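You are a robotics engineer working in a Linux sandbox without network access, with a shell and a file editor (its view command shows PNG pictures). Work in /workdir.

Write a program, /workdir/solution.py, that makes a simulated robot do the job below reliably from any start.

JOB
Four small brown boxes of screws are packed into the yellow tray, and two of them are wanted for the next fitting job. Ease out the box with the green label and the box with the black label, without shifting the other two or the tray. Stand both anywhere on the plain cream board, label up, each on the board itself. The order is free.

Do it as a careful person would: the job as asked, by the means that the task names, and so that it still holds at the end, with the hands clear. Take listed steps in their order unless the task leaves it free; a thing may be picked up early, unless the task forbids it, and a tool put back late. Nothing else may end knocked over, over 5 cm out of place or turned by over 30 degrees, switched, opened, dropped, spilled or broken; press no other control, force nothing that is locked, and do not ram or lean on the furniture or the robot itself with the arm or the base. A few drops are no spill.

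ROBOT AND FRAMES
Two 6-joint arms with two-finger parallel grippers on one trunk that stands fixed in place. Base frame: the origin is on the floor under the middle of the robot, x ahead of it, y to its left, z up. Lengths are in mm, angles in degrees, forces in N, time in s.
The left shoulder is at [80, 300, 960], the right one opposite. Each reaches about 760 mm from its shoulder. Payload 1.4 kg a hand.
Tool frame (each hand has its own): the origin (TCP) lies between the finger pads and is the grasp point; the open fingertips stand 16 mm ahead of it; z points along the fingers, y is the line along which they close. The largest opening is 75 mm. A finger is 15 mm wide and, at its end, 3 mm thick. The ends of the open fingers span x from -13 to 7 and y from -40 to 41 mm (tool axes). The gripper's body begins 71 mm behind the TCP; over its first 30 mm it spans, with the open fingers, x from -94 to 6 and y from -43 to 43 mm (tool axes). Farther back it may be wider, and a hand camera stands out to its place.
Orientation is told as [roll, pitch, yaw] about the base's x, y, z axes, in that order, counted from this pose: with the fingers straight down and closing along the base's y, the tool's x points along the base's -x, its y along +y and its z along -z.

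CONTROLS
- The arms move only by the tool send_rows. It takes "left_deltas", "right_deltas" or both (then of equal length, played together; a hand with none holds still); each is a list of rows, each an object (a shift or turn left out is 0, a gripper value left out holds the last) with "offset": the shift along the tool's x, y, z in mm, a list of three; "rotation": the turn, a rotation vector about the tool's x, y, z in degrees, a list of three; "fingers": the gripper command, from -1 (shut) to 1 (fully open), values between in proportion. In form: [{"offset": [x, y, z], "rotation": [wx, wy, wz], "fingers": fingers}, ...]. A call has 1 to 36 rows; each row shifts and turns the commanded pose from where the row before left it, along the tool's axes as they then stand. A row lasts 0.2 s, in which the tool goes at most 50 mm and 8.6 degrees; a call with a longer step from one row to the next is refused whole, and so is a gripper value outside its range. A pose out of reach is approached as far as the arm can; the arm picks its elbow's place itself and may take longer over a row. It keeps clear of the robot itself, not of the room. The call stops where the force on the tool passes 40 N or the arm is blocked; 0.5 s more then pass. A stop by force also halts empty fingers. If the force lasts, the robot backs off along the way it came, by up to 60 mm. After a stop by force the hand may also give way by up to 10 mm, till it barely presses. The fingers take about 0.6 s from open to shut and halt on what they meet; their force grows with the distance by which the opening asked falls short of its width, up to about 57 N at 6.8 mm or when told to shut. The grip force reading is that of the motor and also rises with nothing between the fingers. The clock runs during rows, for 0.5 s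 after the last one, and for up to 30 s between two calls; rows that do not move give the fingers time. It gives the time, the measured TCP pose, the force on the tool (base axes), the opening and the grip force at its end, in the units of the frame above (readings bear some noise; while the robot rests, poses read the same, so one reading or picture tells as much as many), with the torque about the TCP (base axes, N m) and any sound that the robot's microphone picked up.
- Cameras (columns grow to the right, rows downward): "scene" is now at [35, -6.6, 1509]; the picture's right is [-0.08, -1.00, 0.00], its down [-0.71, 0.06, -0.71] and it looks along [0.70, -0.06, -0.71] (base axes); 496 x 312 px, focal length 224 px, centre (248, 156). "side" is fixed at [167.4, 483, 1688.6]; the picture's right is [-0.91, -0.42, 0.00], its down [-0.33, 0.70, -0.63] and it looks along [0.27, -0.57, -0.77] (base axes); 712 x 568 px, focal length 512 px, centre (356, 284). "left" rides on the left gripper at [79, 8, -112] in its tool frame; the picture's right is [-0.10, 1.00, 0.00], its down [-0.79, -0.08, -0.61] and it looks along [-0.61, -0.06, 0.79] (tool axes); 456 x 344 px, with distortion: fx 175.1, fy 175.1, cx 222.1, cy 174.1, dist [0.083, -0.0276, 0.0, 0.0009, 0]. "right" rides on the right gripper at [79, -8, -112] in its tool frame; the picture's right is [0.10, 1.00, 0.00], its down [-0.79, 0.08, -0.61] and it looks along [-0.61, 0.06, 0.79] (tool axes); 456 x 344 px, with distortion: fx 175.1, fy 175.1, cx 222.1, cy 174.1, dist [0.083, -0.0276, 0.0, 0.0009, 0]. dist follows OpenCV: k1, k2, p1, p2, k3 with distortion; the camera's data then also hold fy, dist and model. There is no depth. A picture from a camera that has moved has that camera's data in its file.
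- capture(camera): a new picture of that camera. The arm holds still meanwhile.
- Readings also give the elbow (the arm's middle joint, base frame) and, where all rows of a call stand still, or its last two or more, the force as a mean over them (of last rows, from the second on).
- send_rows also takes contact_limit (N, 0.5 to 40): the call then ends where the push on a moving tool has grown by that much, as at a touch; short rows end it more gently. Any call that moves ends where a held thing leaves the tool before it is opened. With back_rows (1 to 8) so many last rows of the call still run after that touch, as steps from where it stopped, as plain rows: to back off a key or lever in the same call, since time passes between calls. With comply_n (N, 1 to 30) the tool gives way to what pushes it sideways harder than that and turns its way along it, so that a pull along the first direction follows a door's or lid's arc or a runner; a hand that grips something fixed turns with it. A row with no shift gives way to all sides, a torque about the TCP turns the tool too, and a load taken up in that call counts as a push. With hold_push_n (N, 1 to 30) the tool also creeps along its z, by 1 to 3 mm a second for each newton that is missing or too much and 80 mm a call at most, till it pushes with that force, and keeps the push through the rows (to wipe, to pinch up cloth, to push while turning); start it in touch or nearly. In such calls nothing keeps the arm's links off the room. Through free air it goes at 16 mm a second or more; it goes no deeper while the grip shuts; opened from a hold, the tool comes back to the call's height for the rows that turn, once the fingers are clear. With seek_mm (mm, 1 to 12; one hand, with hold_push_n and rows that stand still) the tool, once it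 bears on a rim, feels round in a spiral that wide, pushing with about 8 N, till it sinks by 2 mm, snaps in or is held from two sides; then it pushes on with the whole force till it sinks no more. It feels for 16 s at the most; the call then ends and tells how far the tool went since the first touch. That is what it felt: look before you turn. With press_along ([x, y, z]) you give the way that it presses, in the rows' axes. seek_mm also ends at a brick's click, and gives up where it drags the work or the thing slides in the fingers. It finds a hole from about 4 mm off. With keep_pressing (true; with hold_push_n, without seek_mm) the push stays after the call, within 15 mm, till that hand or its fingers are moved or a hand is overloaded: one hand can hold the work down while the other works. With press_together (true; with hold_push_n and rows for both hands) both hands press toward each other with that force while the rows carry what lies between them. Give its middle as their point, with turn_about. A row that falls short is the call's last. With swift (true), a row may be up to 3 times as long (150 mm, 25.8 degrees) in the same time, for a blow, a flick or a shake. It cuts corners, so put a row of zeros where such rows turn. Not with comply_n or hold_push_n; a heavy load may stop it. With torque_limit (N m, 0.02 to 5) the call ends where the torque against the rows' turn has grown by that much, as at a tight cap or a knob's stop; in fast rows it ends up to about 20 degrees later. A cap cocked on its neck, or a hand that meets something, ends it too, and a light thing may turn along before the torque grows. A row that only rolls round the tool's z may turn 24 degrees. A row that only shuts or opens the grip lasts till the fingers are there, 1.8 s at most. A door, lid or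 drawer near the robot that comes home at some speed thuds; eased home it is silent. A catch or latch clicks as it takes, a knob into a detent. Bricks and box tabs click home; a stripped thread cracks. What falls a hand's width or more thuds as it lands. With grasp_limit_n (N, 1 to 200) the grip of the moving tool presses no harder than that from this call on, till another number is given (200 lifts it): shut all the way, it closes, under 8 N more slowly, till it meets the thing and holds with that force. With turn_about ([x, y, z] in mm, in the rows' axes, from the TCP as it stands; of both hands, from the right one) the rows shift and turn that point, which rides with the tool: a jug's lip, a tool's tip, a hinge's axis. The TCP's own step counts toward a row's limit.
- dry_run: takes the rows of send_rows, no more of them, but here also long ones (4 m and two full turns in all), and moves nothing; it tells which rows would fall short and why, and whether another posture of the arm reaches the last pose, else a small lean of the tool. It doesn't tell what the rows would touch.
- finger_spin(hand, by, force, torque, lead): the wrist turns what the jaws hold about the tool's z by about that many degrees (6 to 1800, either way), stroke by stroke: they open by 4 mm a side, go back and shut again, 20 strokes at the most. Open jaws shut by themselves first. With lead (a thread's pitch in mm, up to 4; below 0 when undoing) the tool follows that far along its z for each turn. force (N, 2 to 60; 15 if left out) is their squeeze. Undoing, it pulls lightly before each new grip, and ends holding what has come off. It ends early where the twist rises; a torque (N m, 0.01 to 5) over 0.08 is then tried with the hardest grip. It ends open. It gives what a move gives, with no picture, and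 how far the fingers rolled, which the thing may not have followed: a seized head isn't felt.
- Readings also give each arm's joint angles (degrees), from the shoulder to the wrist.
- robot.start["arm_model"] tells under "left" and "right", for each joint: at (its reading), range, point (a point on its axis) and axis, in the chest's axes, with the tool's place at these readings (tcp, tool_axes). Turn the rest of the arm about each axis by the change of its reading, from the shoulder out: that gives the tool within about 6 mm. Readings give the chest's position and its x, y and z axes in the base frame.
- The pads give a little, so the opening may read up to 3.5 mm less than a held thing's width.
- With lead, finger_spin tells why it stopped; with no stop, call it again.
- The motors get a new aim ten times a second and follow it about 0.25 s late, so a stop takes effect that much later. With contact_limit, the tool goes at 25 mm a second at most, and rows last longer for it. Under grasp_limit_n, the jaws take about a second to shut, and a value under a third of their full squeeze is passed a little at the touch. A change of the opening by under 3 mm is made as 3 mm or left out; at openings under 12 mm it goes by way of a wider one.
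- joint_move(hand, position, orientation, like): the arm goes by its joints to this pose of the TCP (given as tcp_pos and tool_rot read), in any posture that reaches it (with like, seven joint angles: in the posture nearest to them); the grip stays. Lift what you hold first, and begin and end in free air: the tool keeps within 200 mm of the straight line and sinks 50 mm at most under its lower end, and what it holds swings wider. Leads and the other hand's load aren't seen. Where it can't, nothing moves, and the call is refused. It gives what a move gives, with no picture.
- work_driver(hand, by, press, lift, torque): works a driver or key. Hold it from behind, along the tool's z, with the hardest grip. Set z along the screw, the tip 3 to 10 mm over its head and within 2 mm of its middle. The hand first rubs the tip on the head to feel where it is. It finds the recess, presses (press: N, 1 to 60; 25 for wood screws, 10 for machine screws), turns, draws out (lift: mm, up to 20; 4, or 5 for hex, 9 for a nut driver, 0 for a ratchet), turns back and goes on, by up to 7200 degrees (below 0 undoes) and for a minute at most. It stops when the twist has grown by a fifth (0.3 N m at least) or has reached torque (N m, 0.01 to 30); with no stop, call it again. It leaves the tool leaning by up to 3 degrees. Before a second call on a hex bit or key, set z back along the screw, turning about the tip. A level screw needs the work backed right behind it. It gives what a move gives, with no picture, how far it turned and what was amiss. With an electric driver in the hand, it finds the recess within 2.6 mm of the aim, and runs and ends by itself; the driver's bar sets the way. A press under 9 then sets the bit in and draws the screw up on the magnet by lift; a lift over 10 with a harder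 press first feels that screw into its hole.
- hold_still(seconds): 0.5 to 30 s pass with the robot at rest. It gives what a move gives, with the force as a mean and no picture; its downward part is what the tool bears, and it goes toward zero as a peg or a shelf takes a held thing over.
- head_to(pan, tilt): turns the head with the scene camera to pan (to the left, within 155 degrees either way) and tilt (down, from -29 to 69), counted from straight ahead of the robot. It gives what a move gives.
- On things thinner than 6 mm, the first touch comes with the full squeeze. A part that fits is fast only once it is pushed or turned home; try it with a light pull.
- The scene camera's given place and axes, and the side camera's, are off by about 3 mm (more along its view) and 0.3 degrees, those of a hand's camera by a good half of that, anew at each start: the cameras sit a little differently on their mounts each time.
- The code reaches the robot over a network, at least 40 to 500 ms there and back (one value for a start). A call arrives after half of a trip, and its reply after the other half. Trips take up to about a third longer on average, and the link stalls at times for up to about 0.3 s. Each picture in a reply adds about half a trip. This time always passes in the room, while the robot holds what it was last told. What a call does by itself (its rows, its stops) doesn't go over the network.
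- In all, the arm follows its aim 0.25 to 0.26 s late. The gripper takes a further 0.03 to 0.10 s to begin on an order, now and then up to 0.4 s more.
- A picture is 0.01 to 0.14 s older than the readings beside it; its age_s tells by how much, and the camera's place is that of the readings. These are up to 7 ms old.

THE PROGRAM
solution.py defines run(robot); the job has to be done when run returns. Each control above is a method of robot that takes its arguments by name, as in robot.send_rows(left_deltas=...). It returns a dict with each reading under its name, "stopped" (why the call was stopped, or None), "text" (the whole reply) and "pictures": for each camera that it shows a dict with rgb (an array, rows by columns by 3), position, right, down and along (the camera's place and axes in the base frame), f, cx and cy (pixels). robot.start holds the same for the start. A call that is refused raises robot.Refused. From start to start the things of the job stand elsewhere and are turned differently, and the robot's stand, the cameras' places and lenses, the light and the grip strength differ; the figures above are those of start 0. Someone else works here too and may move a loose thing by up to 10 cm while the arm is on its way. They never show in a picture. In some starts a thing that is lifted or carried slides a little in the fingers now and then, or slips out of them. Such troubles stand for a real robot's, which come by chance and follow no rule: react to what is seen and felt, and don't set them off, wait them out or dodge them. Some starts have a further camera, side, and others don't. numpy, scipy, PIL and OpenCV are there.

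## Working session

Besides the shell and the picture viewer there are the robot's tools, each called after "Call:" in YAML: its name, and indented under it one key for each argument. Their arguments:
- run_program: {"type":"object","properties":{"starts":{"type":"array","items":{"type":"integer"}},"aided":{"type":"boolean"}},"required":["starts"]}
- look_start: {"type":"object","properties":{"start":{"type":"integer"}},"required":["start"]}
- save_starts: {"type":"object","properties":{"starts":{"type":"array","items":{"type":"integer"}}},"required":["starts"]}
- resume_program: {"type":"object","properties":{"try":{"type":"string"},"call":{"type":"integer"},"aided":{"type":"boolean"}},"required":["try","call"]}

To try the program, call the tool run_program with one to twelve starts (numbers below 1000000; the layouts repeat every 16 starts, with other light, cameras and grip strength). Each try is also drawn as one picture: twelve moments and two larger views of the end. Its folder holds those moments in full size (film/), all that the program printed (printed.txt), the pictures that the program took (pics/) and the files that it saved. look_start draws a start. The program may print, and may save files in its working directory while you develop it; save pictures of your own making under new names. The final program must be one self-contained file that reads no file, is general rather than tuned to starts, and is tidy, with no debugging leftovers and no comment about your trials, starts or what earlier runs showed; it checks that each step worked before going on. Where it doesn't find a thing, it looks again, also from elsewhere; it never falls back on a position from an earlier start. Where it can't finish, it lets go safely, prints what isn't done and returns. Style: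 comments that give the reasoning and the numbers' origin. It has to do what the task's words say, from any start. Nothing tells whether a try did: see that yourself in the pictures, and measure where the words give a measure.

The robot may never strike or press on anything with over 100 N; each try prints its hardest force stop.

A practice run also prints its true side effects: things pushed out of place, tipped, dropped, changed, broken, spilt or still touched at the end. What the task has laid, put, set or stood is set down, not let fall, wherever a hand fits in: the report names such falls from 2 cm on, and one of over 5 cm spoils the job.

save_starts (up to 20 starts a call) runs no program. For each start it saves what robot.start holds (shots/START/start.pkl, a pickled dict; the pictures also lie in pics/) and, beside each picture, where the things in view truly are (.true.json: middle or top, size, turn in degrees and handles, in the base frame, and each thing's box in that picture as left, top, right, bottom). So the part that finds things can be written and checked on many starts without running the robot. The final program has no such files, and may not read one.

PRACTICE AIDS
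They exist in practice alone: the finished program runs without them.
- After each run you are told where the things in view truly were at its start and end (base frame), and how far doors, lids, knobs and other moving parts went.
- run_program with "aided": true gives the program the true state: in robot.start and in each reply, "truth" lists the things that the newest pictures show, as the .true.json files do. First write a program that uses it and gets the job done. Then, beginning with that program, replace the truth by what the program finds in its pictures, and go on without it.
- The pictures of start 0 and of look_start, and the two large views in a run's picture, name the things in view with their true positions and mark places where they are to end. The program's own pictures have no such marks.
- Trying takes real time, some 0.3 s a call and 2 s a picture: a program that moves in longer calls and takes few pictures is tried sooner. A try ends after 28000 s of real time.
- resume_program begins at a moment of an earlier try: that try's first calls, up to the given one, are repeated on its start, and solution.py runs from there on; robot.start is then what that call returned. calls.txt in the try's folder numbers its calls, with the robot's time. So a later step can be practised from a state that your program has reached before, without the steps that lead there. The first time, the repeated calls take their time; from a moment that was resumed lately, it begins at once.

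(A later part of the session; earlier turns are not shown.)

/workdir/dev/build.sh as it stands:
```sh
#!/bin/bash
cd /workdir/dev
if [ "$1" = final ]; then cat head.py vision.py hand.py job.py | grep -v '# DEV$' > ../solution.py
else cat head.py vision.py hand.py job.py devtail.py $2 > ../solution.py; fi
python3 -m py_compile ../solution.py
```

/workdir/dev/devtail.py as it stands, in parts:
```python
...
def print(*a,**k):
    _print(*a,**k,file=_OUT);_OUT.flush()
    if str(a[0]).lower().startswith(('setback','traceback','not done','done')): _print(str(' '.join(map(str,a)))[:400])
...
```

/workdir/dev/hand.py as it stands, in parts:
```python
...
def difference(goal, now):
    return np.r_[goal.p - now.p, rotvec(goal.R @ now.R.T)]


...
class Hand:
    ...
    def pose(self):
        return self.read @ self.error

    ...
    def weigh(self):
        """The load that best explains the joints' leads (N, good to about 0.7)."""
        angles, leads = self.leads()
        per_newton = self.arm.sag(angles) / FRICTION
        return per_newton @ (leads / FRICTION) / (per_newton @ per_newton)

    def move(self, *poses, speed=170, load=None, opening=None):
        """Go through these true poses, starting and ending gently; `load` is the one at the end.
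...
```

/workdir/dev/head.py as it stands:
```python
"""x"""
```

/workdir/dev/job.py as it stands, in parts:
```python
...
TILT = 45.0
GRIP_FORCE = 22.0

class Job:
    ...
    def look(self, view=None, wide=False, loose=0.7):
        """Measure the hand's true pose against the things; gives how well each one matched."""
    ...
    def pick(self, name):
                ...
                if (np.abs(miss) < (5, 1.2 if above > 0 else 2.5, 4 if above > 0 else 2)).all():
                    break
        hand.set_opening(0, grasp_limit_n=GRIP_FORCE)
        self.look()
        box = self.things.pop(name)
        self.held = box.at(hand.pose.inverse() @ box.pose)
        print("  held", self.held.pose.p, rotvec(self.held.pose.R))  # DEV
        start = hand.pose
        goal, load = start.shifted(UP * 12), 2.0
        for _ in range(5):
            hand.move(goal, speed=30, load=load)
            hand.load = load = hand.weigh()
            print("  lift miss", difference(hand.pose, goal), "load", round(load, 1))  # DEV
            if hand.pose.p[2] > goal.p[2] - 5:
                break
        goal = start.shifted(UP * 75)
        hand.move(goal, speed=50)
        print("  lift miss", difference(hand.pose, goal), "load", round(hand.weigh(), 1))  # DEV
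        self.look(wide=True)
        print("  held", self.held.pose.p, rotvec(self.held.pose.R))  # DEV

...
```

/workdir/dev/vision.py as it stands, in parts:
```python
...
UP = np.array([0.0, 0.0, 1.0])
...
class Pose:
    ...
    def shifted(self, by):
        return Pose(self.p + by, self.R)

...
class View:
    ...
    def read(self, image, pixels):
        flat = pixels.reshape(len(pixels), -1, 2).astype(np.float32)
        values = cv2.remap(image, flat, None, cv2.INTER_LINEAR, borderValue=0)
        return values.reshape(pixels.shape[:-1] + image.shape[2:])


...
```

```bash
cd /workdir; cat runs/004_start0/dev.txt | cut -c1-200; echo; tail -22 runs/004_start3/dev.txt | cut -c1-200
```

```text
   TRUTH green [530.0, -223.0, 930.0] -180 0
   TRUTH board [519.0, 114.0, 909.0] -177 0
   TRUTH black [530.0, -297.0, 930.0] -180 0
   TRUTH tray [530.0, -260.0, 917.0] 90 0
   TRUTH blue [530.0, -371.0, 930.0] -180 0
   TRUTH purple [530.0, -149.0, 930.0] -180 0
[1] t=3.1 l 12 rows [250.0, 470.0, 1040.1] [-0.3, -15.0, 35.1] F [-0.3, -3.8, -2.5] gap 0.0 43.7 
[2] t=6.2 r 12 rows [249.8, -469.5, 1037.6] [-0.3, -14.8, -34.9] F [-0.6, 3.5, -2.3] gap 0.0 43.9 
 #1 survey  board:1.00/52[514. 117. 909.]2 tray:0.71/66[ 527. -260.  918.]0 green:0.98/50[ 523. -219.  930.]-0 purple:0.95/55[ 522. -146.  930.]0 blue:0.98/48[ 522. -366.  930.]-0 black:1.00/49[ 522. 
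[5] t=15.0 r 10 rows [463.9, -291.8, 1039.4] [0.0, -27.4, -0.8] F [-7.4, 0.1, -3.5] gap 0.0 43.8 
CAL [0.  0.4 0. ] 0.42 0.49
  register [-5.6  1.8 -2.7  0.8  1.  -0.2] 1.3
 #2 look err [-5.3  1.8 -2.2] [ 1.   1.4 -0.3] board:1.00/15 tray:0.64/47 green:0.93/55 purple:0.94/48 blue:0.89/55 black:0.92/36
[7] t=18.3 r 6 rows [525.7, -296.3, 994.6] [-1.7, -46.1, 0.7] F [5.7, 0.9, 2.5] gap 67.9 0.1 
 #3 look err [-5.8  4.4 -3.2] [ 0.6  2.6 -0. ] board:0.00/0 tray:0.00/1 green:0.85/48 purple:0.82/33 blue:0.82/45 black:0.91/46
  miss 34 [-2.9  0.9 -1.8] [-0.6  1.4 -0.3]
[9] t=20.5 r 4 rows [526.6, -297.2, 969.3] [-1.0, -47.3, 0.5] F [1.4, 2.0, 2.0] gap 67.9 0.0 
 #4 look err [-6.4  4.8 -3.2] [ 0.6  1.9 -0. ] board:0.00/0 tray:0.00/0 green:0.79/38 purple:0.68/31 blue:0.83/42 black:0.85/34
  miss 11 [-2.5  0.  -3.3] [-0.  -0.4 -0.3]
[11] t=22.3 r 3 rows [527.9, -296.3, 955.2] [-1.0, -46.9, 0.8] F [0.0, 1.5, 2.6] gap 67.9 0.0 
 #5 look err [-6.5  5.  -3. ] [ 0.5  1.4 -0. ] board:0.00/0 tray:1.00/2 green:0.77/30 purple:0.71/31 blue:0.88/34 black:0.94/33
  miss -5 [-1.2  0.7 -0.9] [-0.1 -0.5  0.1]
[13] t=24.3 r 2 rows [527.9, -296.8, 953.8] [-1.0, -46.6, 0.8] F [-1.2, 0.5, 1.2] gap 59.1 18.3 
 #6 look err [-6.6  5.1 -2.8] [ 0.5  1.4 -0. ] board:0.00/0 tray:1.00/3 green:0.78/32 purple:0.71/31 blue:0.79/34 black:0.93/30
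  held [13.2 -0.3 15.2] [   0.4 -134.7    0.1]
[15] t=26.7 r 6 rows [523.3, -296.8, 956.7] [-1.0, -45.1, 1.0] F [1.3, -0.4, -5.6] gap 59.1 18.6 
   TRUTH black [525.0, -297.0, 932.0] -180 1
  lift miss [-4.3 -0.1 -8.4  0.   1.6  0.1] load 2.8
[16] t=28.1 r 3 rows [523.0, -295.9, 957.6] [-1.0, -44.9, 1.0] F [-0.4, -0.3, -6.8] gap 59.1 18.1 
   TRUTH black [524.0, -297.0, 932.0] -180 2
  lift miss [-4.6  0.8 -7.5  0.   1.8  0.1] load 5.0
[17] t=29.5 r 3 rows [524.8, -297.5, 959.3] [-1.1, -45.5, 0.9] F [6.0, 0.0, -6.4] gap 59.1 18.5 
   TRUTH black [526.0, -298.0, 933.0] -180 1
  lift miss [-2.8 -0.8 -5.9 -0.   1.2 -0. ] load 6.5
[18] t=30.9 r 3 rows [530.3, -296.2, 967.9] [-1.4, -47.4, 1.1] F [2.0, 0.5, -7.0] gap 59.1 17.7 
   TRUTH black [532.0, -299.0, 942.0] -180 1
  lift miss [ 2.8  0.5  2.5 -0.2 -0.7 -0.1] load 6.4
[19] t=33.2 r 8 rows [529.3, -297.5, 1028.8] [-1.1, -47.1, 0.7] F [-2.0, 0.6, -8.9] gap 59.1 18.1 
   TRUTH black [531.0, -298.0, 1003.0] -180 0
  lift miss [ 1.8 -0.7  0.4 -0.  -0.4 -0.2] load 5.6
   TRUTH black [532.0, -298.0, 1003.0] -180 0
 #7 held  black:0.87/30
 #8 look err [-7.8  6.4 -5.3] [-0.2  1.  -0.2] board:1.00/1 tray:0.60/10 green:0.86/36 purple:0.93/30 blue:0.86/35
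  held [12.4 -0.4 16.6] [   0.3 -135.1   -0.5]
  spot [499.1 121.2 945.5] 43 reserve 23
[21] t=39.3 r 23 rows [509.1, 123.7, 997.9] [0.6, -47.3, 43.6] F [3.2, 2.1, -4.0] gap 59.1 18.1 
   TRUTH black [515.0, 119.0, 967.0] -136 0
  carry miss [ 2.2  3.6  8.7  0.9 -1.   0. ] load 5.8
 #9 held  black:0.83/30
 #10 look err [-4.8 -4.5 -8.7] [-2.3  1.6 -0.4] board:0.75/20 tray:0.00/0 green:0.00/0 purple:0.00/0 blue:0.00/0
  held [12.5 -0.5 16.8] [   0.1 -134.9   -0.8]
  box miss [ 8.  -0.6 22.6 -0.9 -0.  -0. ]
[23] t=41.4 r 4 rows [501.6, 123.9, 979.2] [1.5, -47.4, 43.3] F [-0.5, -1.0, -6.8] gap 59.1 17.9 
   TRUTH black [507.0, 119.0, 948.0] -136 1
 #11 held  black:0.66/29
 #12 look err [-1.1 -7.8 -9.9] [-2.3  2.5 -0.1] board:1.00/22 tray:0.00/0 green:0.00/0 purple:0.00/0 blue:0.00/0
  held [13.6 -0.9 15.7] [  -0.5 -135.    -1.8]
  box miss [ 2.8 -4.9  3.  -0.8  0.3  0.6]
[25] t=43.2 r 3 rows [502.4, 128.9, 978.8] [1.9, -49.1, 42.1] F [12.9, 9.4, -0.8] gap 59.1 18.2 
   TRUTH black [508.0, 124.0, 947.0] -136 2
 #13 held  black:0.83/29
 #14 look err [ -1.3  -9.1 -10. ] [-2.2  2.4 -0. ] board:1.00/21 tray:0.00/0 green:0.00/0 purple:0.00/0 blue:0.00/0
  held [12.8 -0.7 16.3] [   0.4 -134.8   -1.5]
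  box miss [ 4.5 -0.1  2.2  0.7 -0.2 -0.7]
[27] t=46.0 r 8 rows [500.7, 129.5, 974.1] [1.3, -48.8, 42.5] F [-4.3, -3.6, -2.7] gap 59.1 18.2 
   TRUTH black [508.0, 124.0, 946.0] -137 1
  load 0.4
[28] t=47.3 r 2 rows [500.7, 129.5, 974.4] [1.3, -48.9, 42.5] F [2.5, 1.3, -0.5] gap 75.0 0.1 
   TRUTH black [508.0, 124.0, 945.0] -137 0
 #15 look err [-1.  -8.6 -8.4] [-1.6  1.5 -0.6] board:1.00/21 tray:0.00/0 green:0.00/0 purple:0.00/0 blue:0.00/0 black:0.94/36
[30] t=50.1 r 8 rows [442.0, 75.2, 1042.4] [1.7, -48.4, 42.2] F [5.8, 6.1, 3.2] gap 75.0 0.0 
[31] t=54.5 r 18 rows [262.2, -469.0, 1043.2] [0.6, -16.8, -35.0] F [-3.0, 4.6, -4.5] gap 0.0 11.1 
 #16 survey  board:1.00/50[514. 116. 909.]2 tray:0.55/66[ 526. -256.  918.]-0 green:0.94/50[ 523. -219.  930.]-0 purple:0.93/55[ 523. -145.  930.]-0 blue:0.98/55[ 522. -366.  930.]0 black:0.96/55[502.
[33] t=62.4 r 11 rows [474.6, -212.6, 1044.8] [0.6, -29.6, -0.1] F [2.0, -0.1, 1.9] gap 0.0 10.1 
  register [ 4.   5.3  3.3  0.9 -0.8  0.9] 1.2
 #17 look err [-5.7  3.4 -1. ] [-0.   1.8 -0.6] board:1.00/31 tray:0.77/31 green:0.93/43 purple:0.91/55 blue:0.76/55 black:1.00/3
[35] t=65.7 r 6 rows [528.1, -221.8, 992.5] [-0.4, -46.4, -0.4] F [6.0, 2.4, 2.1] gap 67.9 0.0 
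 #18 look err [-6.1  4.6 -3.4] [-0.1  2.6 -0.4] board:1.00/5 tray:0.25/4 green:0.91/46 purple:0.83/47 blue:0.93/30 black:0.00/0
  miss 34 [-1.4  0.9 -3.3] [-0.4  1.3 -0. ]
[37] t=67.6 r 3 rows [530.2, -221.7, 976.0] [0.2, -47.9, -0.8] F [3.3, 1.0, 1.9] gap 67.9 0.0 
 #19 look err [-6.3  4.5 -3.4] [-0.1  2.7 -0.3] board:1.00/2 tray:0.00/3 green:0.82/38 purple:0.83/41 blue:0.93/27 black:0.00/0
  miss 11 [0.  1.  3.5] [-0.  -0.3  0.1]
[39] t=69.4 r 3 rows [529.5, -223.9, 956.7] [0.4, -47.8, -1.1] F [-0.6, 0.6, 1.9] gap 67.9 0.0 
 #20 look err [-6.8  3.9 -2.7] [-0.1  2.6 -0.3] board:1.00/1 tray:0.33/3 green:0.85/34 purple:0.78/32 blue:0.82/28 black:0.00/0
  miss -5 [-0.9 -1.6  0.6] [ 0.1 -0.3 -0.1]
[41] t=71.5 r 2 rows [530.0, -223.4, 955.5] [0.5, -47.9, -1.1] F [-4.5, -0.2, 0.2] gap 58.6 20.5 
   TRUTH green [530.0, -225.0, 930.0] -180 0
 #21 look err [-6.9  4.8 -2.5] [ 0.   2.4 -0.1] board:1.00/1 tray:1.00/4 green:0.77/30 purple:0.76/37 blue:0.77/26 black:0.00/0
  held [15.4 -1.  16.1] [   0.2 -134.5   -0.4]
[43] t=73.9 r 6 rows [529.3, -224.0, 965.7] [0.3, -47.4, -0.9] F [3.3, 0.5, -3.5] gap 58.6 20.8 
   TRUTH green [529.0, -225.0, 939.0] -180 1
  lift miss [-0.6 -0.5 -1.5 -0.1  0.5  0. ] load 2.4
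[44] t=76.2 r 8 rows [531.0, -221.8, 1032.0] [0.5, -48.3, -1.2] F [0.8, -1.1, -5.9] gap 58.6 20.7 
   TRUTH green [532.0, -226.0, 1005.0] 179 0
  lift miss [ 1.2  1.8  1.7  0.  -0.4 -0.1] load 2.1
   TRUTH green [532.0, -225.0, 1005.0] 179 0
 #22 held  green:0.79/29
 #23 look err [-3.9  4.7 -4.9] [-0.3  1.8  0.4] board:1.00/8 tray:0.92/12 purple:0.84/37 blue:0.73/26 black:0.00/0
  held [14.9 -1.5 16.6] [  -0.2 -133.8   -1.2]
  spot [502.8  12.  945.5] 35 reserve 86
[46] t=80.3 r 14 rows [507.9, 10.0, 991.5] [1.9, -48.1, 33.4] F [1.9, 0.2, -1.7] gap 58.6 20.4 
   TRUTH green [510.0, 3.0, 963.0] -145 1
  carry miss [ 1.1 -0.3  1.   0.1  0.  -0.2] load 2.1
 #24 held  green:0.90/29
 #25 look err [-3.5 -1.6 -6.4] [-1.5  2.5  0.2] board:0.94/36 tray:0.62/13 purple:0.67/3 blue:0.00/0 black:0.91/34
  held [15.1 -1.8 16.7] [   0.5 -134.2   -2.9]
  box miss [ 2.4 -4.6 16.9 -0.7  0.2 -2.2]
[48] t=82.4 r 4 rows [505.7, 15.1, 987.0] [2.4, -48.7, 35.3] F [4.2, 2.4, -0.2] gap 58.6 20.5 
   TRUTH green [508.0, 9.0, 958.0] -143 1
 #26 held  green:0.81/27
 #27 look err [-4.2 -1.6 -6.6] [-1.7  2.7  0.2] board:0.97/38 tray:0.62/13 purple:0.00/0 blue:0.00/0 black:0.88/24
  held [15.5 -1.6 16.1] [   0.9 -133.4   -2.5]
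  box miss [-0.6  0.7 12.  -0.3  1.  -0. ]
[50] t=84.4 r 4 rows [508.3, 14.9, 975.5] [1.9, -50.0, 35.5] F [6.0, 3.3, -0.4] gap 58.6 21.0 
   TRUTH green [510.0, 10.0, 947.0] -143 1
 #28 held  green:0.92/25
 #29 look err [-5.4 -0.9 -6.3] [-1.7  2.7  0.4] board:1.00/39 tray:0.64/14 purple:0.00/0 blue:0.00/0 black:0.75/20
  held [15.7 -1.6 15.4] [   1.2 -132.7   -2.8]
  box miss [ 0.8  1.   1.1 -0.3  0.2 -0.3]
[52] t=86.7 r 4 rows [508.6, 15.7, 973.8] [1.7, -50.6, 35.8] F [0.4, -0.7, 0.9] gap 58.6 21.1 
   TRUTH green [511.0, 10.0, 946.0] -143 1
  load -0.4
[53] t=88.5 r 2 rows [508.7, 15.7, 973.8] [1.8, -50.6, 35.7] F [0.6, -0.3, 0.4] gap 74.6 0.0 
   TRUTH green [511.0, 10.0, 945.0] -143 0
 #30 look err [-6.9 -1.2 -5.1] [-1.6  2.4 -0.7] board:1.00/39 tray:0.67/15 purple:0.00/0 blue:0.00/0 black:0.80/15 green:0.80/35
[55] t=91.3 r 8 rows [444.4, -31.9, 1042.2] [1.8, -50.4, 35.6] F [5.2, 4.6, 1.3] gap 74.6 0.2 
[56] t=95.3 r 16 rows [256.5, -475.5, 1041.8] [-0.1, -17.6, -34.2] F [-0.1, -0.8, -0.4] gap 0.0 19.6 
 #31 survey  board:0.27/55[ 434. -524.  909.]86 tray:0.71/66[ 525. -259.  918.]1 green:0.93/55[520.  13. 928.]37 purple:0.95/55[ 522. -145.  930.]1 blue:0.95/55[ 523. -366.  930.]-0 black:0.95/55[516.

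[13] t=24.8 r 4 rows [578.7, -299.0, 973.6] [-1.9, -47.9, 2.7] F [-0.4, 0.4, 2.4] gap 68.1 0.1 
 #6 look err [-8.7  5.2 -3. ] [ 1.4  2.8 -1.4] board:0.00/0 tray:0.00/0 green:0.87/39 blue:0.86/43 purple:0.81/31 black:0.89/37
  miss 11 [-0.5 -0.2  0.8] [ 0.2 -0.2  0.2]
[15] t=26.9 r 3 rows [580.3, -296.5, 957.3] [-2.3, -48.0, 2.7] F [-5.5, -0.5, 0.2] gap 68.1 0.0 
 #7 look err [-8.6  2.6 -3.2] [ 1.3  1.8 -1.5] board:0.00/0 tray:1.00/2 green:0.88/32 blue:0.82/34 purple:0.86/29 black:0.91/33
  miss -5 [ 0.9 -0.6  0.6] [-0.2 -1.2 -0.3]
[17] t=29.1 r 2 rows [580.4, -296.8, 957.5] [-2.1, -48.0, 2.5] F [-3.1, 0.5, -0.7] gap 59.3 18.4 
   TRUTH black [580.0, -298.0, 930.0] -180 0
 #8 look err [-8.9  4.  -3. ] [ 1.3  1.7 -1.4] board:0.00/0 tray:1.00/2 green:0.89/35 blue:0.84/38 purple:0.83/29 black:0.90/30
  held [17.3 -0.4 15.4] [  -0.  -133.7    0.2]
[19] t=32.1 r 6 rows [574.3, -297.7, 960.3] [-2.0, -46.0, 2.2] F [-1.1, 0.2, -5.0] gap 59.3 17.2 
   TRUTH black [573.0, -298.0, 931.0] -180 1
  lift miss [-6.3 -0.1 -8.1 -0.1  2.  -0.2] load 3.5
[20] t=33.5 r 3 rows [574.3, -298.3, 960.8] [-1.8, -46.1, 2.4] F [-4.1, -1.3, -7.8] gap 59.3 17.2 
   TRUTH black [573.0, -297.0, 931.0] -179 1
  lift miss [-6.4 -0.7 -7.6  0.1  1.9  0.1] load 5.7
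[21] t=34.8 r 3 rows [581.1, -296.4, 967.1] [-2.4, -48.0, 2.8] F [-1.4, -1.0, -8.7] gap 59.3 17.7 
   TRUTH black [580.0, -298.0, 936.0] -180 1
  lift miss [ 0.5  1.1 -1.6 -0.2 -0.   0.1] load 6.0
[22] t=37.3 r 8 rows [596.9, -296.8, 1066.7] [-2.6, -57.4, 2.9] F [0.3, 0.0, 1.0] gap 41.3 0.0 STOP stopped in row 6 (right hand): the held thing left the tool; the commanded pose is now the measured 
   TRUTH black [583.0, -298.0, 930.0] -180 0
setback stopped in row 6 (right hand): the held thing left the tool; the commanded pose is now the measured one
```

View /workdir/runs/004_start0/film.png

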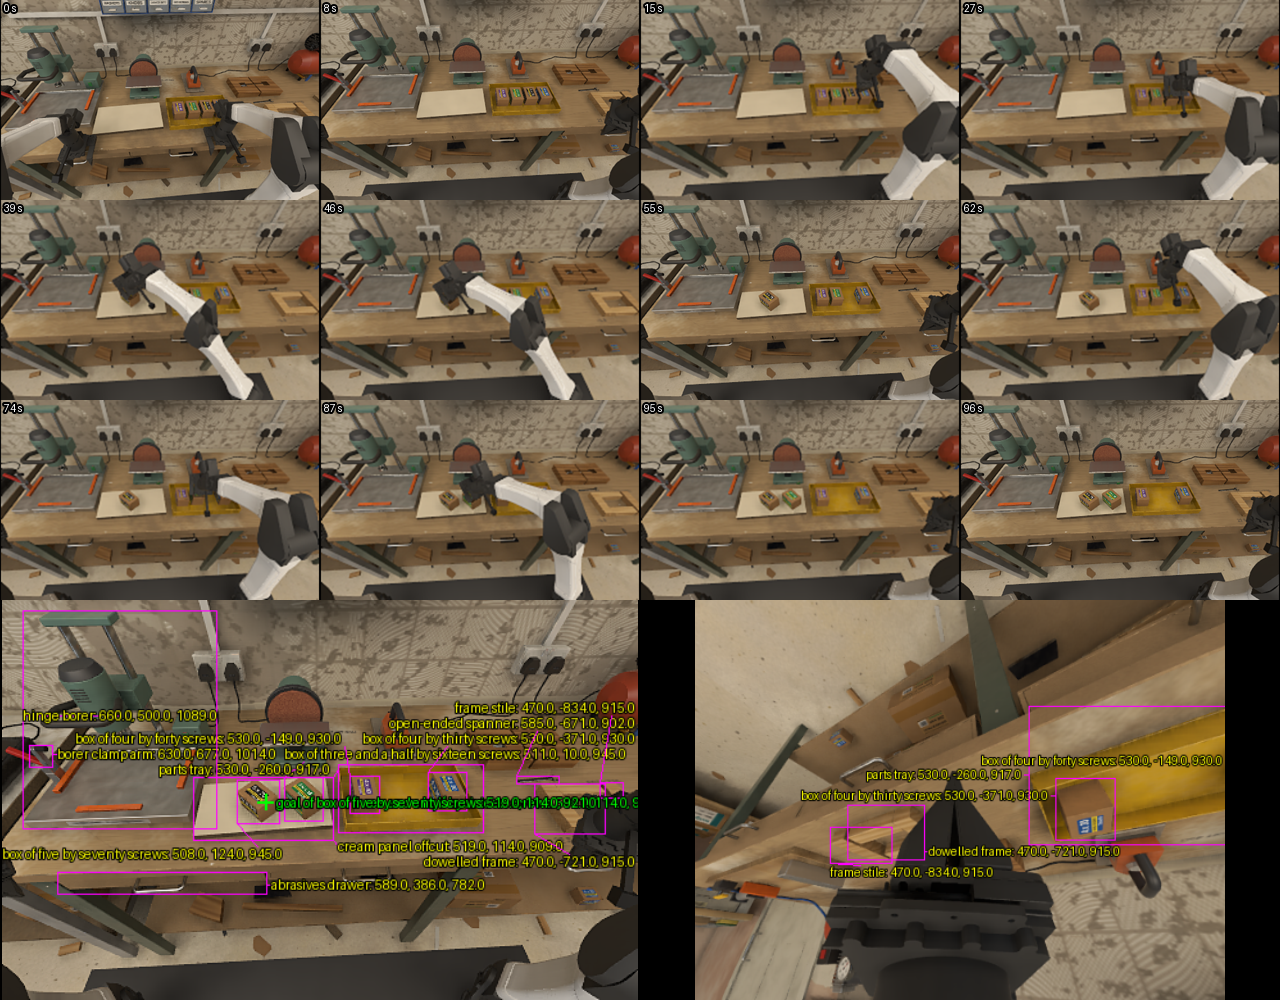

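```bash
cd /workdir/dev; grep -E "lift miss|carry miss|load|gap 5" ../runs/004_start1/dev.txt | cut -c1-150 | head -30; python3 - <<'E'
s=open('job.py').read()
a=s.index("        goal, load = start.shifted(UP * 12), 2.0"); b=s.index("        goal = start.shifted(UP * 75)")
s=s[:a]+'''        goal = start.shifted(UP * 4)
        for load in np.arange(2.5, 11, 1.5):
            hand.move(goal, speed=30, load=load)
            print("  lift miss", difference(hand.pose, goal), "load", load, round(hand.weigh(), 1))  # DEV
            if hand.pose.p[2] > start.p[2] + 5:
                break
        hand.load = hand.weigh()
'''+s[b:]
s=s.replace('''round(hand.weigh(), 1))  # DEV
        self.look(wide=True)''','''round(hand.weigh(), 1))  # DEV
        hand.load = hand.weigh()
        self.look(wide=True)''')
s=s.replace("GRIP_FORCE = 22.0","GRIP_FORCE = 30.0")
open('job.py','w').write(s)
E
./build.sh
```

```text
[21] t=30.1 r 2 rows [475.5, -297.0, 953.2] [-3.8, -45.0, 5.3] F [-1.6, 0.5, 1.8] gap 59.3 20.5 
[23] t=32.6 r 6 rows [469.7, -296.8, 955.4] [-3.7, -42.9, 5.2] F [-1.7, -0.3, -6.6] gap 59.3 20.3 
  lift miss [-5.9  0.5 -9.4 -0.1  2.1  0. ] load 3.4
[24] t=34.4 r 4 rows [469.5, -297.2, 956.0] [-3.5, -42.9, 5.2] F [-1.8, 0.2, -8.7] gap 59.3 20.3 
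  lift miss [-6.1  0.  -8.8  0.   2.1  0.1] load 5.9
[25] t=36.0 r 4 rows [475.4, -298.2, 961.8] [-4.0, -44.4, 5.3] F [-0.5, -0.2, -8.5] gap 59.3 20.2 
  lift miss [-0.2 -0.9 -3.1 -0.2  0.6 -0.1] load 6.9
[26] t=38.4 r 8 rows [478.5, -295.9, 1032.0] [-3.9, -46.1, 5.5] F [0.8, 0.9, -9.2] gap 59.3 20.3 
  lift miss [ 2.9  1.3  4.   0.  -1.1  0.2] load 5.6
[28] t=45.0 r 24 rows [407.0, 135.6, 996.1] [-2.6, -46.1, 40.9] F [1.8, 1.3, -4.5] gap 59.3 20.0 
  carry miss [ 1.3  2.8  8.3  1.1 -0.6  0.2] load 5.8
[30] t=47.0 r 3 rows [409.6, 139.0, 990.3] [-2.6, -46.4, 40.3] F [0.1, -1.5, -4.6] gap 59.3 20.3 
[32] t=49.3 r 5 rows [409.0, 139.5, 975.3] [-3.2, -46.2, 40.1] F [1.9, 1.2, -2.0] gap 59.3 20.3 
[34] t=52.3 r 8 rows [409.2, 140.5, 972.1] [-2.9, -46.1, 39.6] F [0.5, 0.7, 4.7] gap 59.3 20.4 
  load 0.3
[52] t=82.0 r 2 rows [476.7, -221.8, 952.5] [-4.2, -45.1, 4.3] F [-0.4, 0.1, 1.7] gap 59.1 20.6 
[54] t=84.5 r 6 rows [475.1, -222.5, 959.9] [-4.5, -44.5, 4.5] F [0.8, -0.8, -4.5] gap 59.1 20.6 
  lift miss [-1.4 -0.6 -4.  -0.3  0.5 -0.1] load 1.9
[55] t=87.0 r 8 rows [476.2, -223.0, 1027.8] [-3.9, -45.2, 4.1] F [-0.3, -0.9, -4.4] gap 59.1 20.4 
  lift miss [-0.3 -1.1  0.9  0.2 -0.1 -0.1] load 1.8
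[57] t=91.4 r 15 rows [397.7, 13.7, 982.6] [-3.4, -43.8, 46.2] F [0.1, -0.6, -2.5] gap 59.1 20.1 
  carry miss [-2.9 -1.7 -4.2 -0.5  0.7 -0.1] load 2.0
[59] t=93.6 r 4 rows [400.8, 13.1, 978.2] [-2.8, -45.0, 46.2] F [1.5, 2.7, -2.4] gap 59.1 20.5 
[61] t=95.8 r 4 rows [406.4, 14.6, 970.9] [0.2, -46.8, 44.6] F [-0.7, 0.4, 1.7] gap 59.1 20.0 
[63] t=97.8 r 3 rows [407.4, 17.1, 969.6] [0.1, -47.7, 44.5] F [-1.2, -2.1, 1.8] gap 59.1 20.3 
  load -0.8
```

Call:
run_program:
  starts: [2,3,4,5,6,7]
  aided: true

```text
start 2: the program ran to its end; ended at 79 s after 61 calls; force stops 0; side effects: none; picture: runs/005_start2/film.png
truly, at the start (base frame, mm): box of three and a half by sixteen screws middle [480.0, -173.0, 930.0], turned 180.0 degrees; cream panel offcut middle [419.0, 167.0, 909.0], turned 0.0 degrees; box of five by seventy screws middle [480.0, -247.0, 930.0], turned 180.0 degrees; box of four by thirty screws middle [480.0, -321.0, 930.0], turned 180.0 degrees; dowelled frame middle [420.0, -671.0, 915.0], turned -90.0 degrees; open-ended spanner middle [535.0, -621.0, 902.0], turned -86.0 degrees; parts tray middle [480.0, -210.0, 917.0], turned 90.0 degrees; abrasives drawer middle [539.0, 436.0, 782.0], slid to 0.0 (shut 0.0, open 336.0); frame stile middle [420.0, -784.0, 915.0], slid to 0.0 (shut 0.0, open 12.0); hinge borer switch middle [697.0, 405.0, 968.0], turned to -8.0 degrees (shut -8.0, open 8.0); hinge borer middle [610.0, 550.0, 1089.0], turned -90.0 degrees; disc sander switch middle [607.0, 20.0, 917.0], turned to -8.0 degrees (shut -8.0, open 8.0); hinge borer bit middle [648.0, 550.0, 1015.0], turned to 0.0 degrees (shut 0.0, open 360.0); box of four by forty screws middle [480.0, -99.0, 930.0], turned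 -180.0 degrees; worktop joint middle [660.0, -577.0, 919.0], turned -90.0 degrees
truly, at the end (base frame, mm): box of three and a half by sixteen screws middle [484.0, -168.0, 930.0], turned -179.0 degrees; cream panel offcut middle [419.0, 167.0, 909.0], turned 0.0 degrees; box of five by seventy screws middle [407.0, 188.0, 945.0], turned -139.0 degrees; box of four by forty screws middle [480.0, -99.0, 930.0], turned 180.0 degrees; parts tray middle [480.0, -210.0, 917.0], turned 90.0 degrees; box of four by thirty screws middle [480.0, -321.0, 930.0], turned 180.0 degrees; edging drawer middle [539.0, -97.0, 782.0], slid to 0.0 (shut 0.0, open 336.0); disc sander switch middle [607.0, 20.0, 917.0], turned to -8.0 degrees (shut -8.0, open 8.0); edging iron dial middle [733.0, -237.0, 961.0], turned to 0.0 degrees (shut 0.0, open 120.0); edging iron middle [743.0, -237.0, 970.0], turned -1.0 degrees; iron rest middle [748.0, -240.0, 909.0], turned 0.0 degrees; disc sander disc middle [710.0, 80.0, 1025.0], turned to -0.0 degrees (shut 0.0, open 360.0); disc sander middle [720.0, 80.0, 1005.0], turned -90.0 degrees; abrasives drawer middle [539.0, 436.0, 782.0], slid to 0.0 (shut 0.0, open 336.0); hinge borer middle [610.0, 550.0, 1089.0], turned -90.0 degrees; hinge borer bit middle [648.0, 550.0, 1015.0], turned to 0.0 degrees (shut 0.0, open 360.0)
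truly, parts that move: abrasives drawer slides from 0 (shut) to 336 (open) mm: 0 at the start, 0 to 0 on the way, 0 at the end; frame stile slides from 0 (shut) to 12 (open) mm: 0 at the start, 0 to 0 on the way, 0 at the end; hinge borer switch turns from -8 (shut) to 8 (open) degrees: -8 at the start, -8 to -8 on the way, -8 at the end; disc sander switch turns from -8 (shut) to 8 (open) degrees: -8 at the start, -8 to -8 on the way, -8 at the end; hinge borer bit turns from 0 (shut) to 360 (open) degrees: 0 at the start, 0 to 0 on the way, 0 at the end; hinge borer head slides from 0 (shut) to 69 (open) mm: -0 at the start, -0 to -0 on the way, -0 at the end; borer toggle clamp turns from 0 (shut) to 85 (open) degrees: 85 at the start, 85 to 85 on the way, 85 at the end; borer clamp arm turns from -2 (shut) to 87 (open) degrees: 84.4 at the start, 84.4 to 84.4 on the way, 84.4 at the end
setback stopped in row 4 (right hand): the held thing left the tool; the commanded pose is now the measured one

start 3: the program ran to its end; ended at 38 s after 24 calls; force stops 0; side effects: none; picture: runs/005_start3/film.png
truly, at the start (base frame, mm): box of three and a half by sixteen screws middle [580.0, -223.0, 930.0], turned 180.0 degrees; cream panel offcut middle [593.0, 110.0, 909.0], turned -180.0 degrees; box of five by seventy screws middle [580.0, -297.0, 930.0], turned 180.0 degrees; parts tray middle [580.0, -260.0, 917.0], turned 90.0 degrees; box of four by thirty screws middle [580.0, -371.0, 930.0], turned 180.0 degrees; box of four by forty screws middle [580.0, -149.0, 930.0], turned -180.0 degrees; abrasives drawer middle [639.0, 386.0, 782.0], slid to 0.0 (shut 0.0, open 336.0); edging drawer middle [639.0, -147.0, 782.0], slid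 to 0.0 (shut 0.0, open 336.0)
truly, at the end (base frame, mm): box of three and a half by sixteen screws middle [580.0, -223.0, 930.0], turned -180.0 degrees; cream panel offcut middle [593.0, 110.0, 909.0], turned -180.0 degrees; box of five by seventy screws middle [582.0, -296.0, 930.0], turned -180.0 degrees; box of four by thirty screws middle [580.0, -371.0, 930.0], turned -180.0 degrees; parts tray middle [580.0, -260.0, 917.0], turned 90.0 degrees; box of four by forty screws middle [580.0, -149.0, 930.0], turned -180.0 degrees; edging iron dial middle [833.0, -287.0, 961.0], turned to 0.0 degrees (shut 0.0, open 120.0); edging iron middle [843.0, -287.0, 970.0], turned -1.0 degrees; iron rest middle [848.0, -290.0, 909.0], turned 0.0 degrees; edging drawer middle [639.0, -147.0, 782.0], slid to 0.0 (shut 0.0, open 336.0); disc sander switch middle [707.0, -30.0, 917.0], turned to -8.0 degrees (shut -8.0, open 8.0); worktop joint middle [760.0, -627.0, 919.0], turned -90.0 degrees; worktop bolt nut middle [760.0, -603.0, 928.0], turned to -0.0 degrees (shut 0.0, open 1080.0); disc sander disc middle [810.0, 30.0, 1025.0], turned to -0.0 degrees (shut 0.0, open 360.0); open-ended spanner middle [635.0, -671.0, 902.0], turned -86.0 degrees; disc sander middle [820.0, 30.0, 1005.0], turned -90.0 degrees
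truly, parts that move: abrasives drawer slides from 0 (shut) to 336 (open) mm: 0 at the start, 0 to 0 on the way, 0 at the end; edging drawer slides from 0 (shut) to 336 (open) mm: 0 at the start, 0 to 0 on the way, 0 at the end; edging iron dial turns from 0 (shut) to 120 (open) degrees: 0 at the start, 0 to 0 on the way, 0 at the end; disc sander switch turns from -8 (shut) to 8 (open) degrees: -8 at the start, -8 to -8 on the way, -8 at the end; worktop bolt nut turns from 0 (shut) to 1080 (open) degrees: -0 at the start, -0 to -0 on the way, -0 at the end; disc sander disc turns from 0 (shut) to 360 (open) degrees: -0 at the start, -0 to -0 on the way, -0 at the end
setback stopped in row 6 (right hand): the held thing left the tool; the commanded pose is now the measured one

start 4: the program ran to its end; ended at 93 s after 61 calls; force stops 0; side effects: box of x screws is still touched; picture: runs/005_start4/film.png
truly, at the start (base frame, mm): box of three and a half by sixteen screws middle [530.0, -223.0, 930.0], turned 180.0 degrees; cream panel offcut middle [531.0, 99.0, 909.0], turned -179.0 degrees; box of five by seventy screws middle [530.0, -297.0, 930.0], turned 180.0 degrees; parts tray middle [530.0, -260.0, 917.0], turned 90.0 degrees; box of four by thirty screws middle [530.0, -371.0, 930.0], turned 180.0 degrees; box of four by forty screws middle [530.0, -149.0, 930.0], turned -180.0 degrees; abrasives drawer middle [589.0, 386.0, 782.0], slid to 0.0 (shut 0.0, open 336.0); edging drawer middle [589.0, -147.0, 782.0], slid to 0.0 (shut 0.0, open 336.0); hinge borer middle [660.0, 500.0, 1089.0], turned -90.0 degrees; dowelled frame middle [470.0, -721.0, 915.0], turned -90.0 degrees; disc sander switch middle [657.0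, -30.0, 917.0], turned to -8.0 degrees (shut -8.0, open 8.0)
truly, at the end (base frame, mm): box of three and a half by sixteen screws middle [521.0, -16.0, 963.0], turned -147.0 degrees; cream panel offcut middle [531.0, 99.0, 909.0], turned -179.0 degrees; box of five by seventy screws middle [516.0, 109.0, 945.0], turned -139.0 degrees; box of four by forty screws middle [530.0, -149.0, 930.0], turned 180.0 degrees; disc sander switch middle [657.0, -30.0, 917.0], turned to -8.0 degrees (shut -8.0, open 8.0); edging drawer middle [589.0, -147.0, 782.0], slid to 0.0 (shut 0.0, open 336.0); disc sander disc middle [760.0, 30.0, 1025.0], turned to -0.0 degrees (shut 0.0, open 360.0); parts tray middle [530.0, -260.0, 917.0], turned 90.0 degrees; disc sander middle [770.0, 30.0, 1005.0], turned -90.0 degrees; box of four by thirty screws middle [530.0, -371.0, 930.0], turned 180.0 degrees; edging iron dial middle [783.0, -287.0, 961.0], turned to 0.0 degrees (shut 0.0, open 120.0); edging iron middle [793.0, -287.0, 970.0], turned -1.0 degrees; iron rest middle [798.0, -290.0, 909.0], turned 0.0 degrees; borer clamp arm middle [630.0, 677.0, 1014.0], turned to 84.4 degrees (shut -2.0, open 87.0); abrasives drawer middle [589.0, 386.0, 782.0], slid to 0.0 (shut 0.0, open 336.0); hinge borer switch middle [747.0, 355.0, 968.0], turned to -8.0 degrees (shut -8.0, open 8.0)
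truly, parts that move: abrasives drawer slides from 0 (shut) to 336 (open) mm: 0 at the start, 0 to 0 on the way, 0 at the end; edging drawer slides from 0 (shut) to 336 (open) mm: 0 at the start, 0 to 0 on the way, 0 at the end; disc sander switch turns from -8 (shut) to 8 (open) degrees: -8 at the start, -8 to -8 on the way, -8 at the end; borer clamp arm turns from -2 (shut) to 87 (open) degrees: 84.4 at the start, 84.4 to 84.4 on the way, 84.4 at the end; edging iron dial turns from 0 (shut) to 120 (open) degrees: 0 at the start, 0 to 0 on the way, 0 at the end; disc sander disc turns from 0 (shut) to 360 (open) degrees: -0 at the start, -0 to -0 on the way, -0 at the end; worktop bolt nut turns from 0 (shut) to 1080 (open) degrees: -0 at the start, -0 to -0 on the way, -0 at the end; hinge borer switch turns from -8 (shut) to 8 (open) degrees: -8 at the start, -8 to -8 on the way, -8 at the end
setback the board is not where it was seen

start 5: the program ran to its end; ended at 123 s after 65 calls; force stops 0; side effects: none; picture: runs/005_start5/film.png
truly, at the start (base frame, mm): box of three and a half by sixteen screws middle [530.0, -123.0, 930.0], turned 180.0 degrees; cream panel offcut middle [488.0, 210.0, 909.0], turned -3.0 degrees; box of five by seventy screws middle [530.0, -197.0, 930.0], turned 180.0 degrees; box of four by thirty screws middle [530.0, -271.0, 930.0], turned 180.0 degrees; parts tray middle [530.0, -160.0, 917.0], turned 90.0 degrees; box of four by forty screws middle [530.0, -49.0, 930.0], turned -180.0 degrees; dowelled frame middle [470.0, -621.0, 915.0], turned -90.0 degrees; abrasives drawer middle [589.0, 486.0, 782.0], slid to 0.0 (shut 0.0, open 336.0); open-ended spanner middle [585.0, -571.0, 902.0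], turned -86.0 degrees; edging drawer middle [589.0, -47.0, 782.0], slid to 0.0 (shut 0.0, open 336.0); disc sander switch middle [657.0, 70.0, 917.0], turned to -8.0 degrees (shut -8.0, open 8.0)
truly, at the end (base frame, mm): box of three and a half by sixteen screws middle [474.0, 105.0, 945.0], turned -150.0 degrees; cream panel offcut middle [488.0, 210.0, 909.0], turned -3.0 degrees; box of five by seventy screws middle [445.0, 196.0, 945.0], turned -143.0 degrees; dowelled frame middle [470.0, -621.0, 915.0], turned -90.0 degrees; box of four by thirty screws middle [530.0, -271.0, 930.0], turned -180.0 degrees; frame stile middle [470.0, -734.0, 915.0], slid to 0.0 (shut 0.0, open 12.0); open-ended spanner middle [585.0, -571.0, 902.0], turned -86.0 degrees; abrasives drawer middle [589.0, 486.0, 782.0], slid to 0.0 (shut 0.0, open 336.0); parts tray middle [530.0, -160.0, 917.0], turned 90.0 degrees
truly, parts that move: abrasives drawer slides from 0 (shut) to 336 (open) mm: 0 at the start, 0 to 0 on the way, 0 at the end; edging drawer slides from 0 (shut) to 336 (open) mm: 0 at the start, 0 to 0 on the way, 0 at the end; disc sander switch turns from -8 (shut) to 8 (open) degrees: -8 at the start, -8 to -8 on the way, -8 at the end; frame stile slides from 0 (shut) to 12 (open) mm: 0 at the start, 0 to 0 on the way, 0 at the end; edging iron dial turns from 0 (shut) to 120 (open) degrees: 0 at the start, 0 to 0 on the way, 0 at the end; disc sander disc turns from 0 (shut) to 360 (open) degrees: -0 at the start, -0 to -0 on the way, -0 at the end; worktop bolt nut turns from 0 (shut) to 1080 (open) degrees: -0 at the start, -0 to -0 on the way, -0 at the end; hinge borer switch turns from -8 (shut) to 8 (open) degrees: -8 at the start, -8 to -8 on the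 way, -8 at the end

start 6: the program ran to its end; ended at 40 s after 27 calls; force stops 0; side effects: box of x screws is still touched; picture: runs/005_start6/film.png
truly, at the start (base frame, mm): box of three and a half by sixteen screws middle [480.0, -173.0, 930.0], turned 180.0 degrees; cream panel offcut middle [451.0, 157.0, 909.0], turned -180.0 degrees; box of five by seventy screws middle [480.0, -247.0, 930.0], turned 180.0 degrees; box of four by thirty screws middle [480.0, -321.0, 930.0], turned 180.0 degrees; dowelled frame middle [420.0, -671.0, 915.0], turned -90.0 degrees; open-ended spanner middle [535.0, -621.0, 902.0], turned -86.0 degrees; parts tray middle [480.0, -210.0, 917.0], turned 90.0 degrees; abrasives drawer middle [539.0, 436.0, 782.0], slid to 0.0 (shut 0.0, open 336.0); frame stile middle [420.0, -784.0, 915.0], slid to 0.0 (shut 0.0, open 12.0); hinge borer switch middle [697.0, 405.0, 968.0], turned to -8.0 degrees (shut -8.0, open 8.0); hinge borer middle [610.0, 550.0, 1089.0], turned -90.0 degrees; hinge borer bit middle [648.0, 550.0, 1015.0], turned to 0.0 degrees (shut 0.0, open 360.0); disc sander switch middle [607.0, 20.0, 917.0], turned to -8.0 degrees (shut -8.0, open 8.0); box of four by forty screws middle [480.0, -99.0, 930.0], turned -180.0 degrees; worktop bolt nut middle [660.0, -553.0, 928.0], turned to -0.0 degrees (shut 0.0, open 1080.0); worktop joint middle [660.0, -577.0, 919.0], turned -90.0 degrees
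truly, at the end (base frame, mm): box of three and a half by sixteen screws middle [480.0, -173.0, 930.0], turned -180.0 degrees; cream panel offcut middle [451.0, 157.0, 909.0], turned -180.0 degrees; box of five by seventy screws middle [434.0, 166.0, 945.0], turned -144.0 degrees; disc sander switch middle [607.0, 20.0, 917.0], turned to -8.0 degrees (shut -8.0, open 8.0); box of four by forty screws middle [480.0, -99.0, 930.0], turned -180.0 degrees; disc sander disc middle [710.0, 80.0, 1025.0], turned to -0.0 degrees (shut 0.0, open 360.0); disc sander middle [720.0, 80.0, 1005.0], turned -90.0 degrees; edging drawer middle [539.0, -97.0, 782.0], slid to 0.0 (shut 0.0, open 336.0); abrasives drawer middle [539.0, 436.0, 782.0], slid to 0.0 (shut 0.0, open 336.0); hinge borer switch middle [697.0, 405.0, 968.0], turned to -8.0 degrees (shut -8.0, open 8.0); parts tray middle [480.0, -210.0, 917.0], turned 90.0 degrees; hinge borer middle [610.0, 550.0, 1089.0], turned -90.0 degrees; hinge borer bit middle [648.0, 550.0, 1015.0], turned to 0.0 degrees (shut 0.0, open 360.0); borer clamp arm middle [580.0, 727.0, 1014.0], turned to 84.4 degrees (shut -2.0, open 87.0); hinge borer head middle [675.0, 550.0, 1117.0], slid to -0.0 (shut 0.0, open 69.0); borer toggle clamp middle [580.0, 766.0, 1008.0], turned to 85.0 degrees (shut 0.0, open 85.0)
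truly, parts that move: abrasives drawer slides from 0 (shut) to 336 (open) mm: 0 at the start, 0 to 0 on the way, 0 at the end; frame stile slides from 0 (shut) to 12 (open) mm: 0 at the start, 0 to 0 on the way, 0 at the end; hinge borer switch turns from -8 (shut) to 8 (open) degrees: -8 at the start, -8 to -8 on the way, -8 at the end; hinge borer bit turns from 0 (shut) to 360 (open) degrees: 0 at the start, 0 to 0 on the way, 0 at the end; disc sander switch turns from -8 (shut) to 8 (open) degrees: -8 at the start, -8 to -8 on the way, -8 at the end; worktop bolt nut turns from 0 (shut) to 1080 (open) degrees: -0 at the start, -0 to -0 on the way, -0 at the end; hinge borer head slides from 0 (shut) to 69 (open) mm: -0 at the start, -0 to -0 on the way, -0 at the end; borer toggle clamp turns from 0 (shut) to 85 (open) degrees: 85 at the start, 85 to 85 on the way, 85 at the end
setback stopped in row 3 (right hand): the arm was blocked; the commanded pose is now the measured one

start 7: the program ran to its end; ended at 96 s after 59 calls; force stops 0; side effects: none; picture: runs/005_start7/film.png
truly, at the start (base frame, mm): box of three and a half by sixteen screws middle [530.0, -173.0, 930.0], turned 180.0 degrees; cream panel offcut middle [530.0, 158.0, 909.0], turned -175.0 degrees; box of five by seventy screws middle [530.0, -247.0, 930.0], turned 180.0 degrees; box of four by thirty screws middle [530.0, -321.0, 930.0], turned 180.0 degrees; parts tray middle [530.0, -210.0, 917.0], turned 90.0 degrees; box of four by forty screws middle [530.0, -99.0, 930.0], turned -180.0 degrees; abrasives drawer middle [589.0, 436.0, 782.0], slid to 0.0 (shut 0.0, open 336.0); edging drawer middle [589.0, -97.0, 782.0], slid to 0.0 (shut 0.0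, open 336.0); dowelled frame middle [470.0, -671.0, 915.0], turned -90.0 degrees; open-ended spanner middle [585.0, -621.0, 902.0], turned -86.0 degrees; hinge borer middle [660.0, 550.0, 1089.0], turned -90.0 degrees
truly, at the end (base frame, mm): box of three and a half by sixteen screws middle [524.0, 53.0, 945.0], turned -141.0 degrees; cream panel offcut middle [530.0, 158.0, 909.0], turned -175.0 degrees; box of five by seventy screws middle [512.0, 163.0, 945.0], turned -135.0 degrees; dowelled frame middle [470.0, -671.0, 915.0], turned -90.0 degrees; box of four by thirty screws middle [530.0, -321.0, 930.0], turned -180.0 degrees; open-ended spanner middle [585.0, -621.0, 902.0], turned -86.0 degrees; frame stile middle [470.0, -784.0, 915.0], slid to 0.0 (shut 0.0, open 12.0); parts tray middle [530.0, -210.0, 917.0], turned 90.0 degrees; abrasives drawer middle [589.0, 436.0, 782.0], slid to 0.0 (shut 0.0, open 336.0)
truly, parts that move: abrasives drawer slides from 0 (shut) to 336 (open) mm: 0 at the start, 0 to 0 on the way, 0 at the end; edging drawer slides from 0 (shut) to 336 (open) mm: 0 at the start, 0 to 0 on the way, 0 at the end; frame stile slides from 0 (shut) to 12 (open) mm: 0 at the start, 0 to 0 on the way, 0 at the end; edging iron dial turns from 0 (shut) to 120 (open) degrees: 0 at the start, 0 to 0 on the way, 0 at the end; disc sander switch turns from -8 (shut) to 8 (open) degrees: -8 at the start, -8 to -8 on the way, -8 at the end; disc sander disc turns from 0 (shut) to 360 (open) degrees: -0 at the start, -0 to -0 on the way, -0 at the end; worktop bolt nut turns from 0 (shut) to 1080 (open) degrees: -0 at the start, -0 to -0 on the way, -0 at the end; hinge borer switch turns from -8 (shut) to 8 (open) degrees: -8 at the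 start, -8 to -8 on the way, -8 at the end
```

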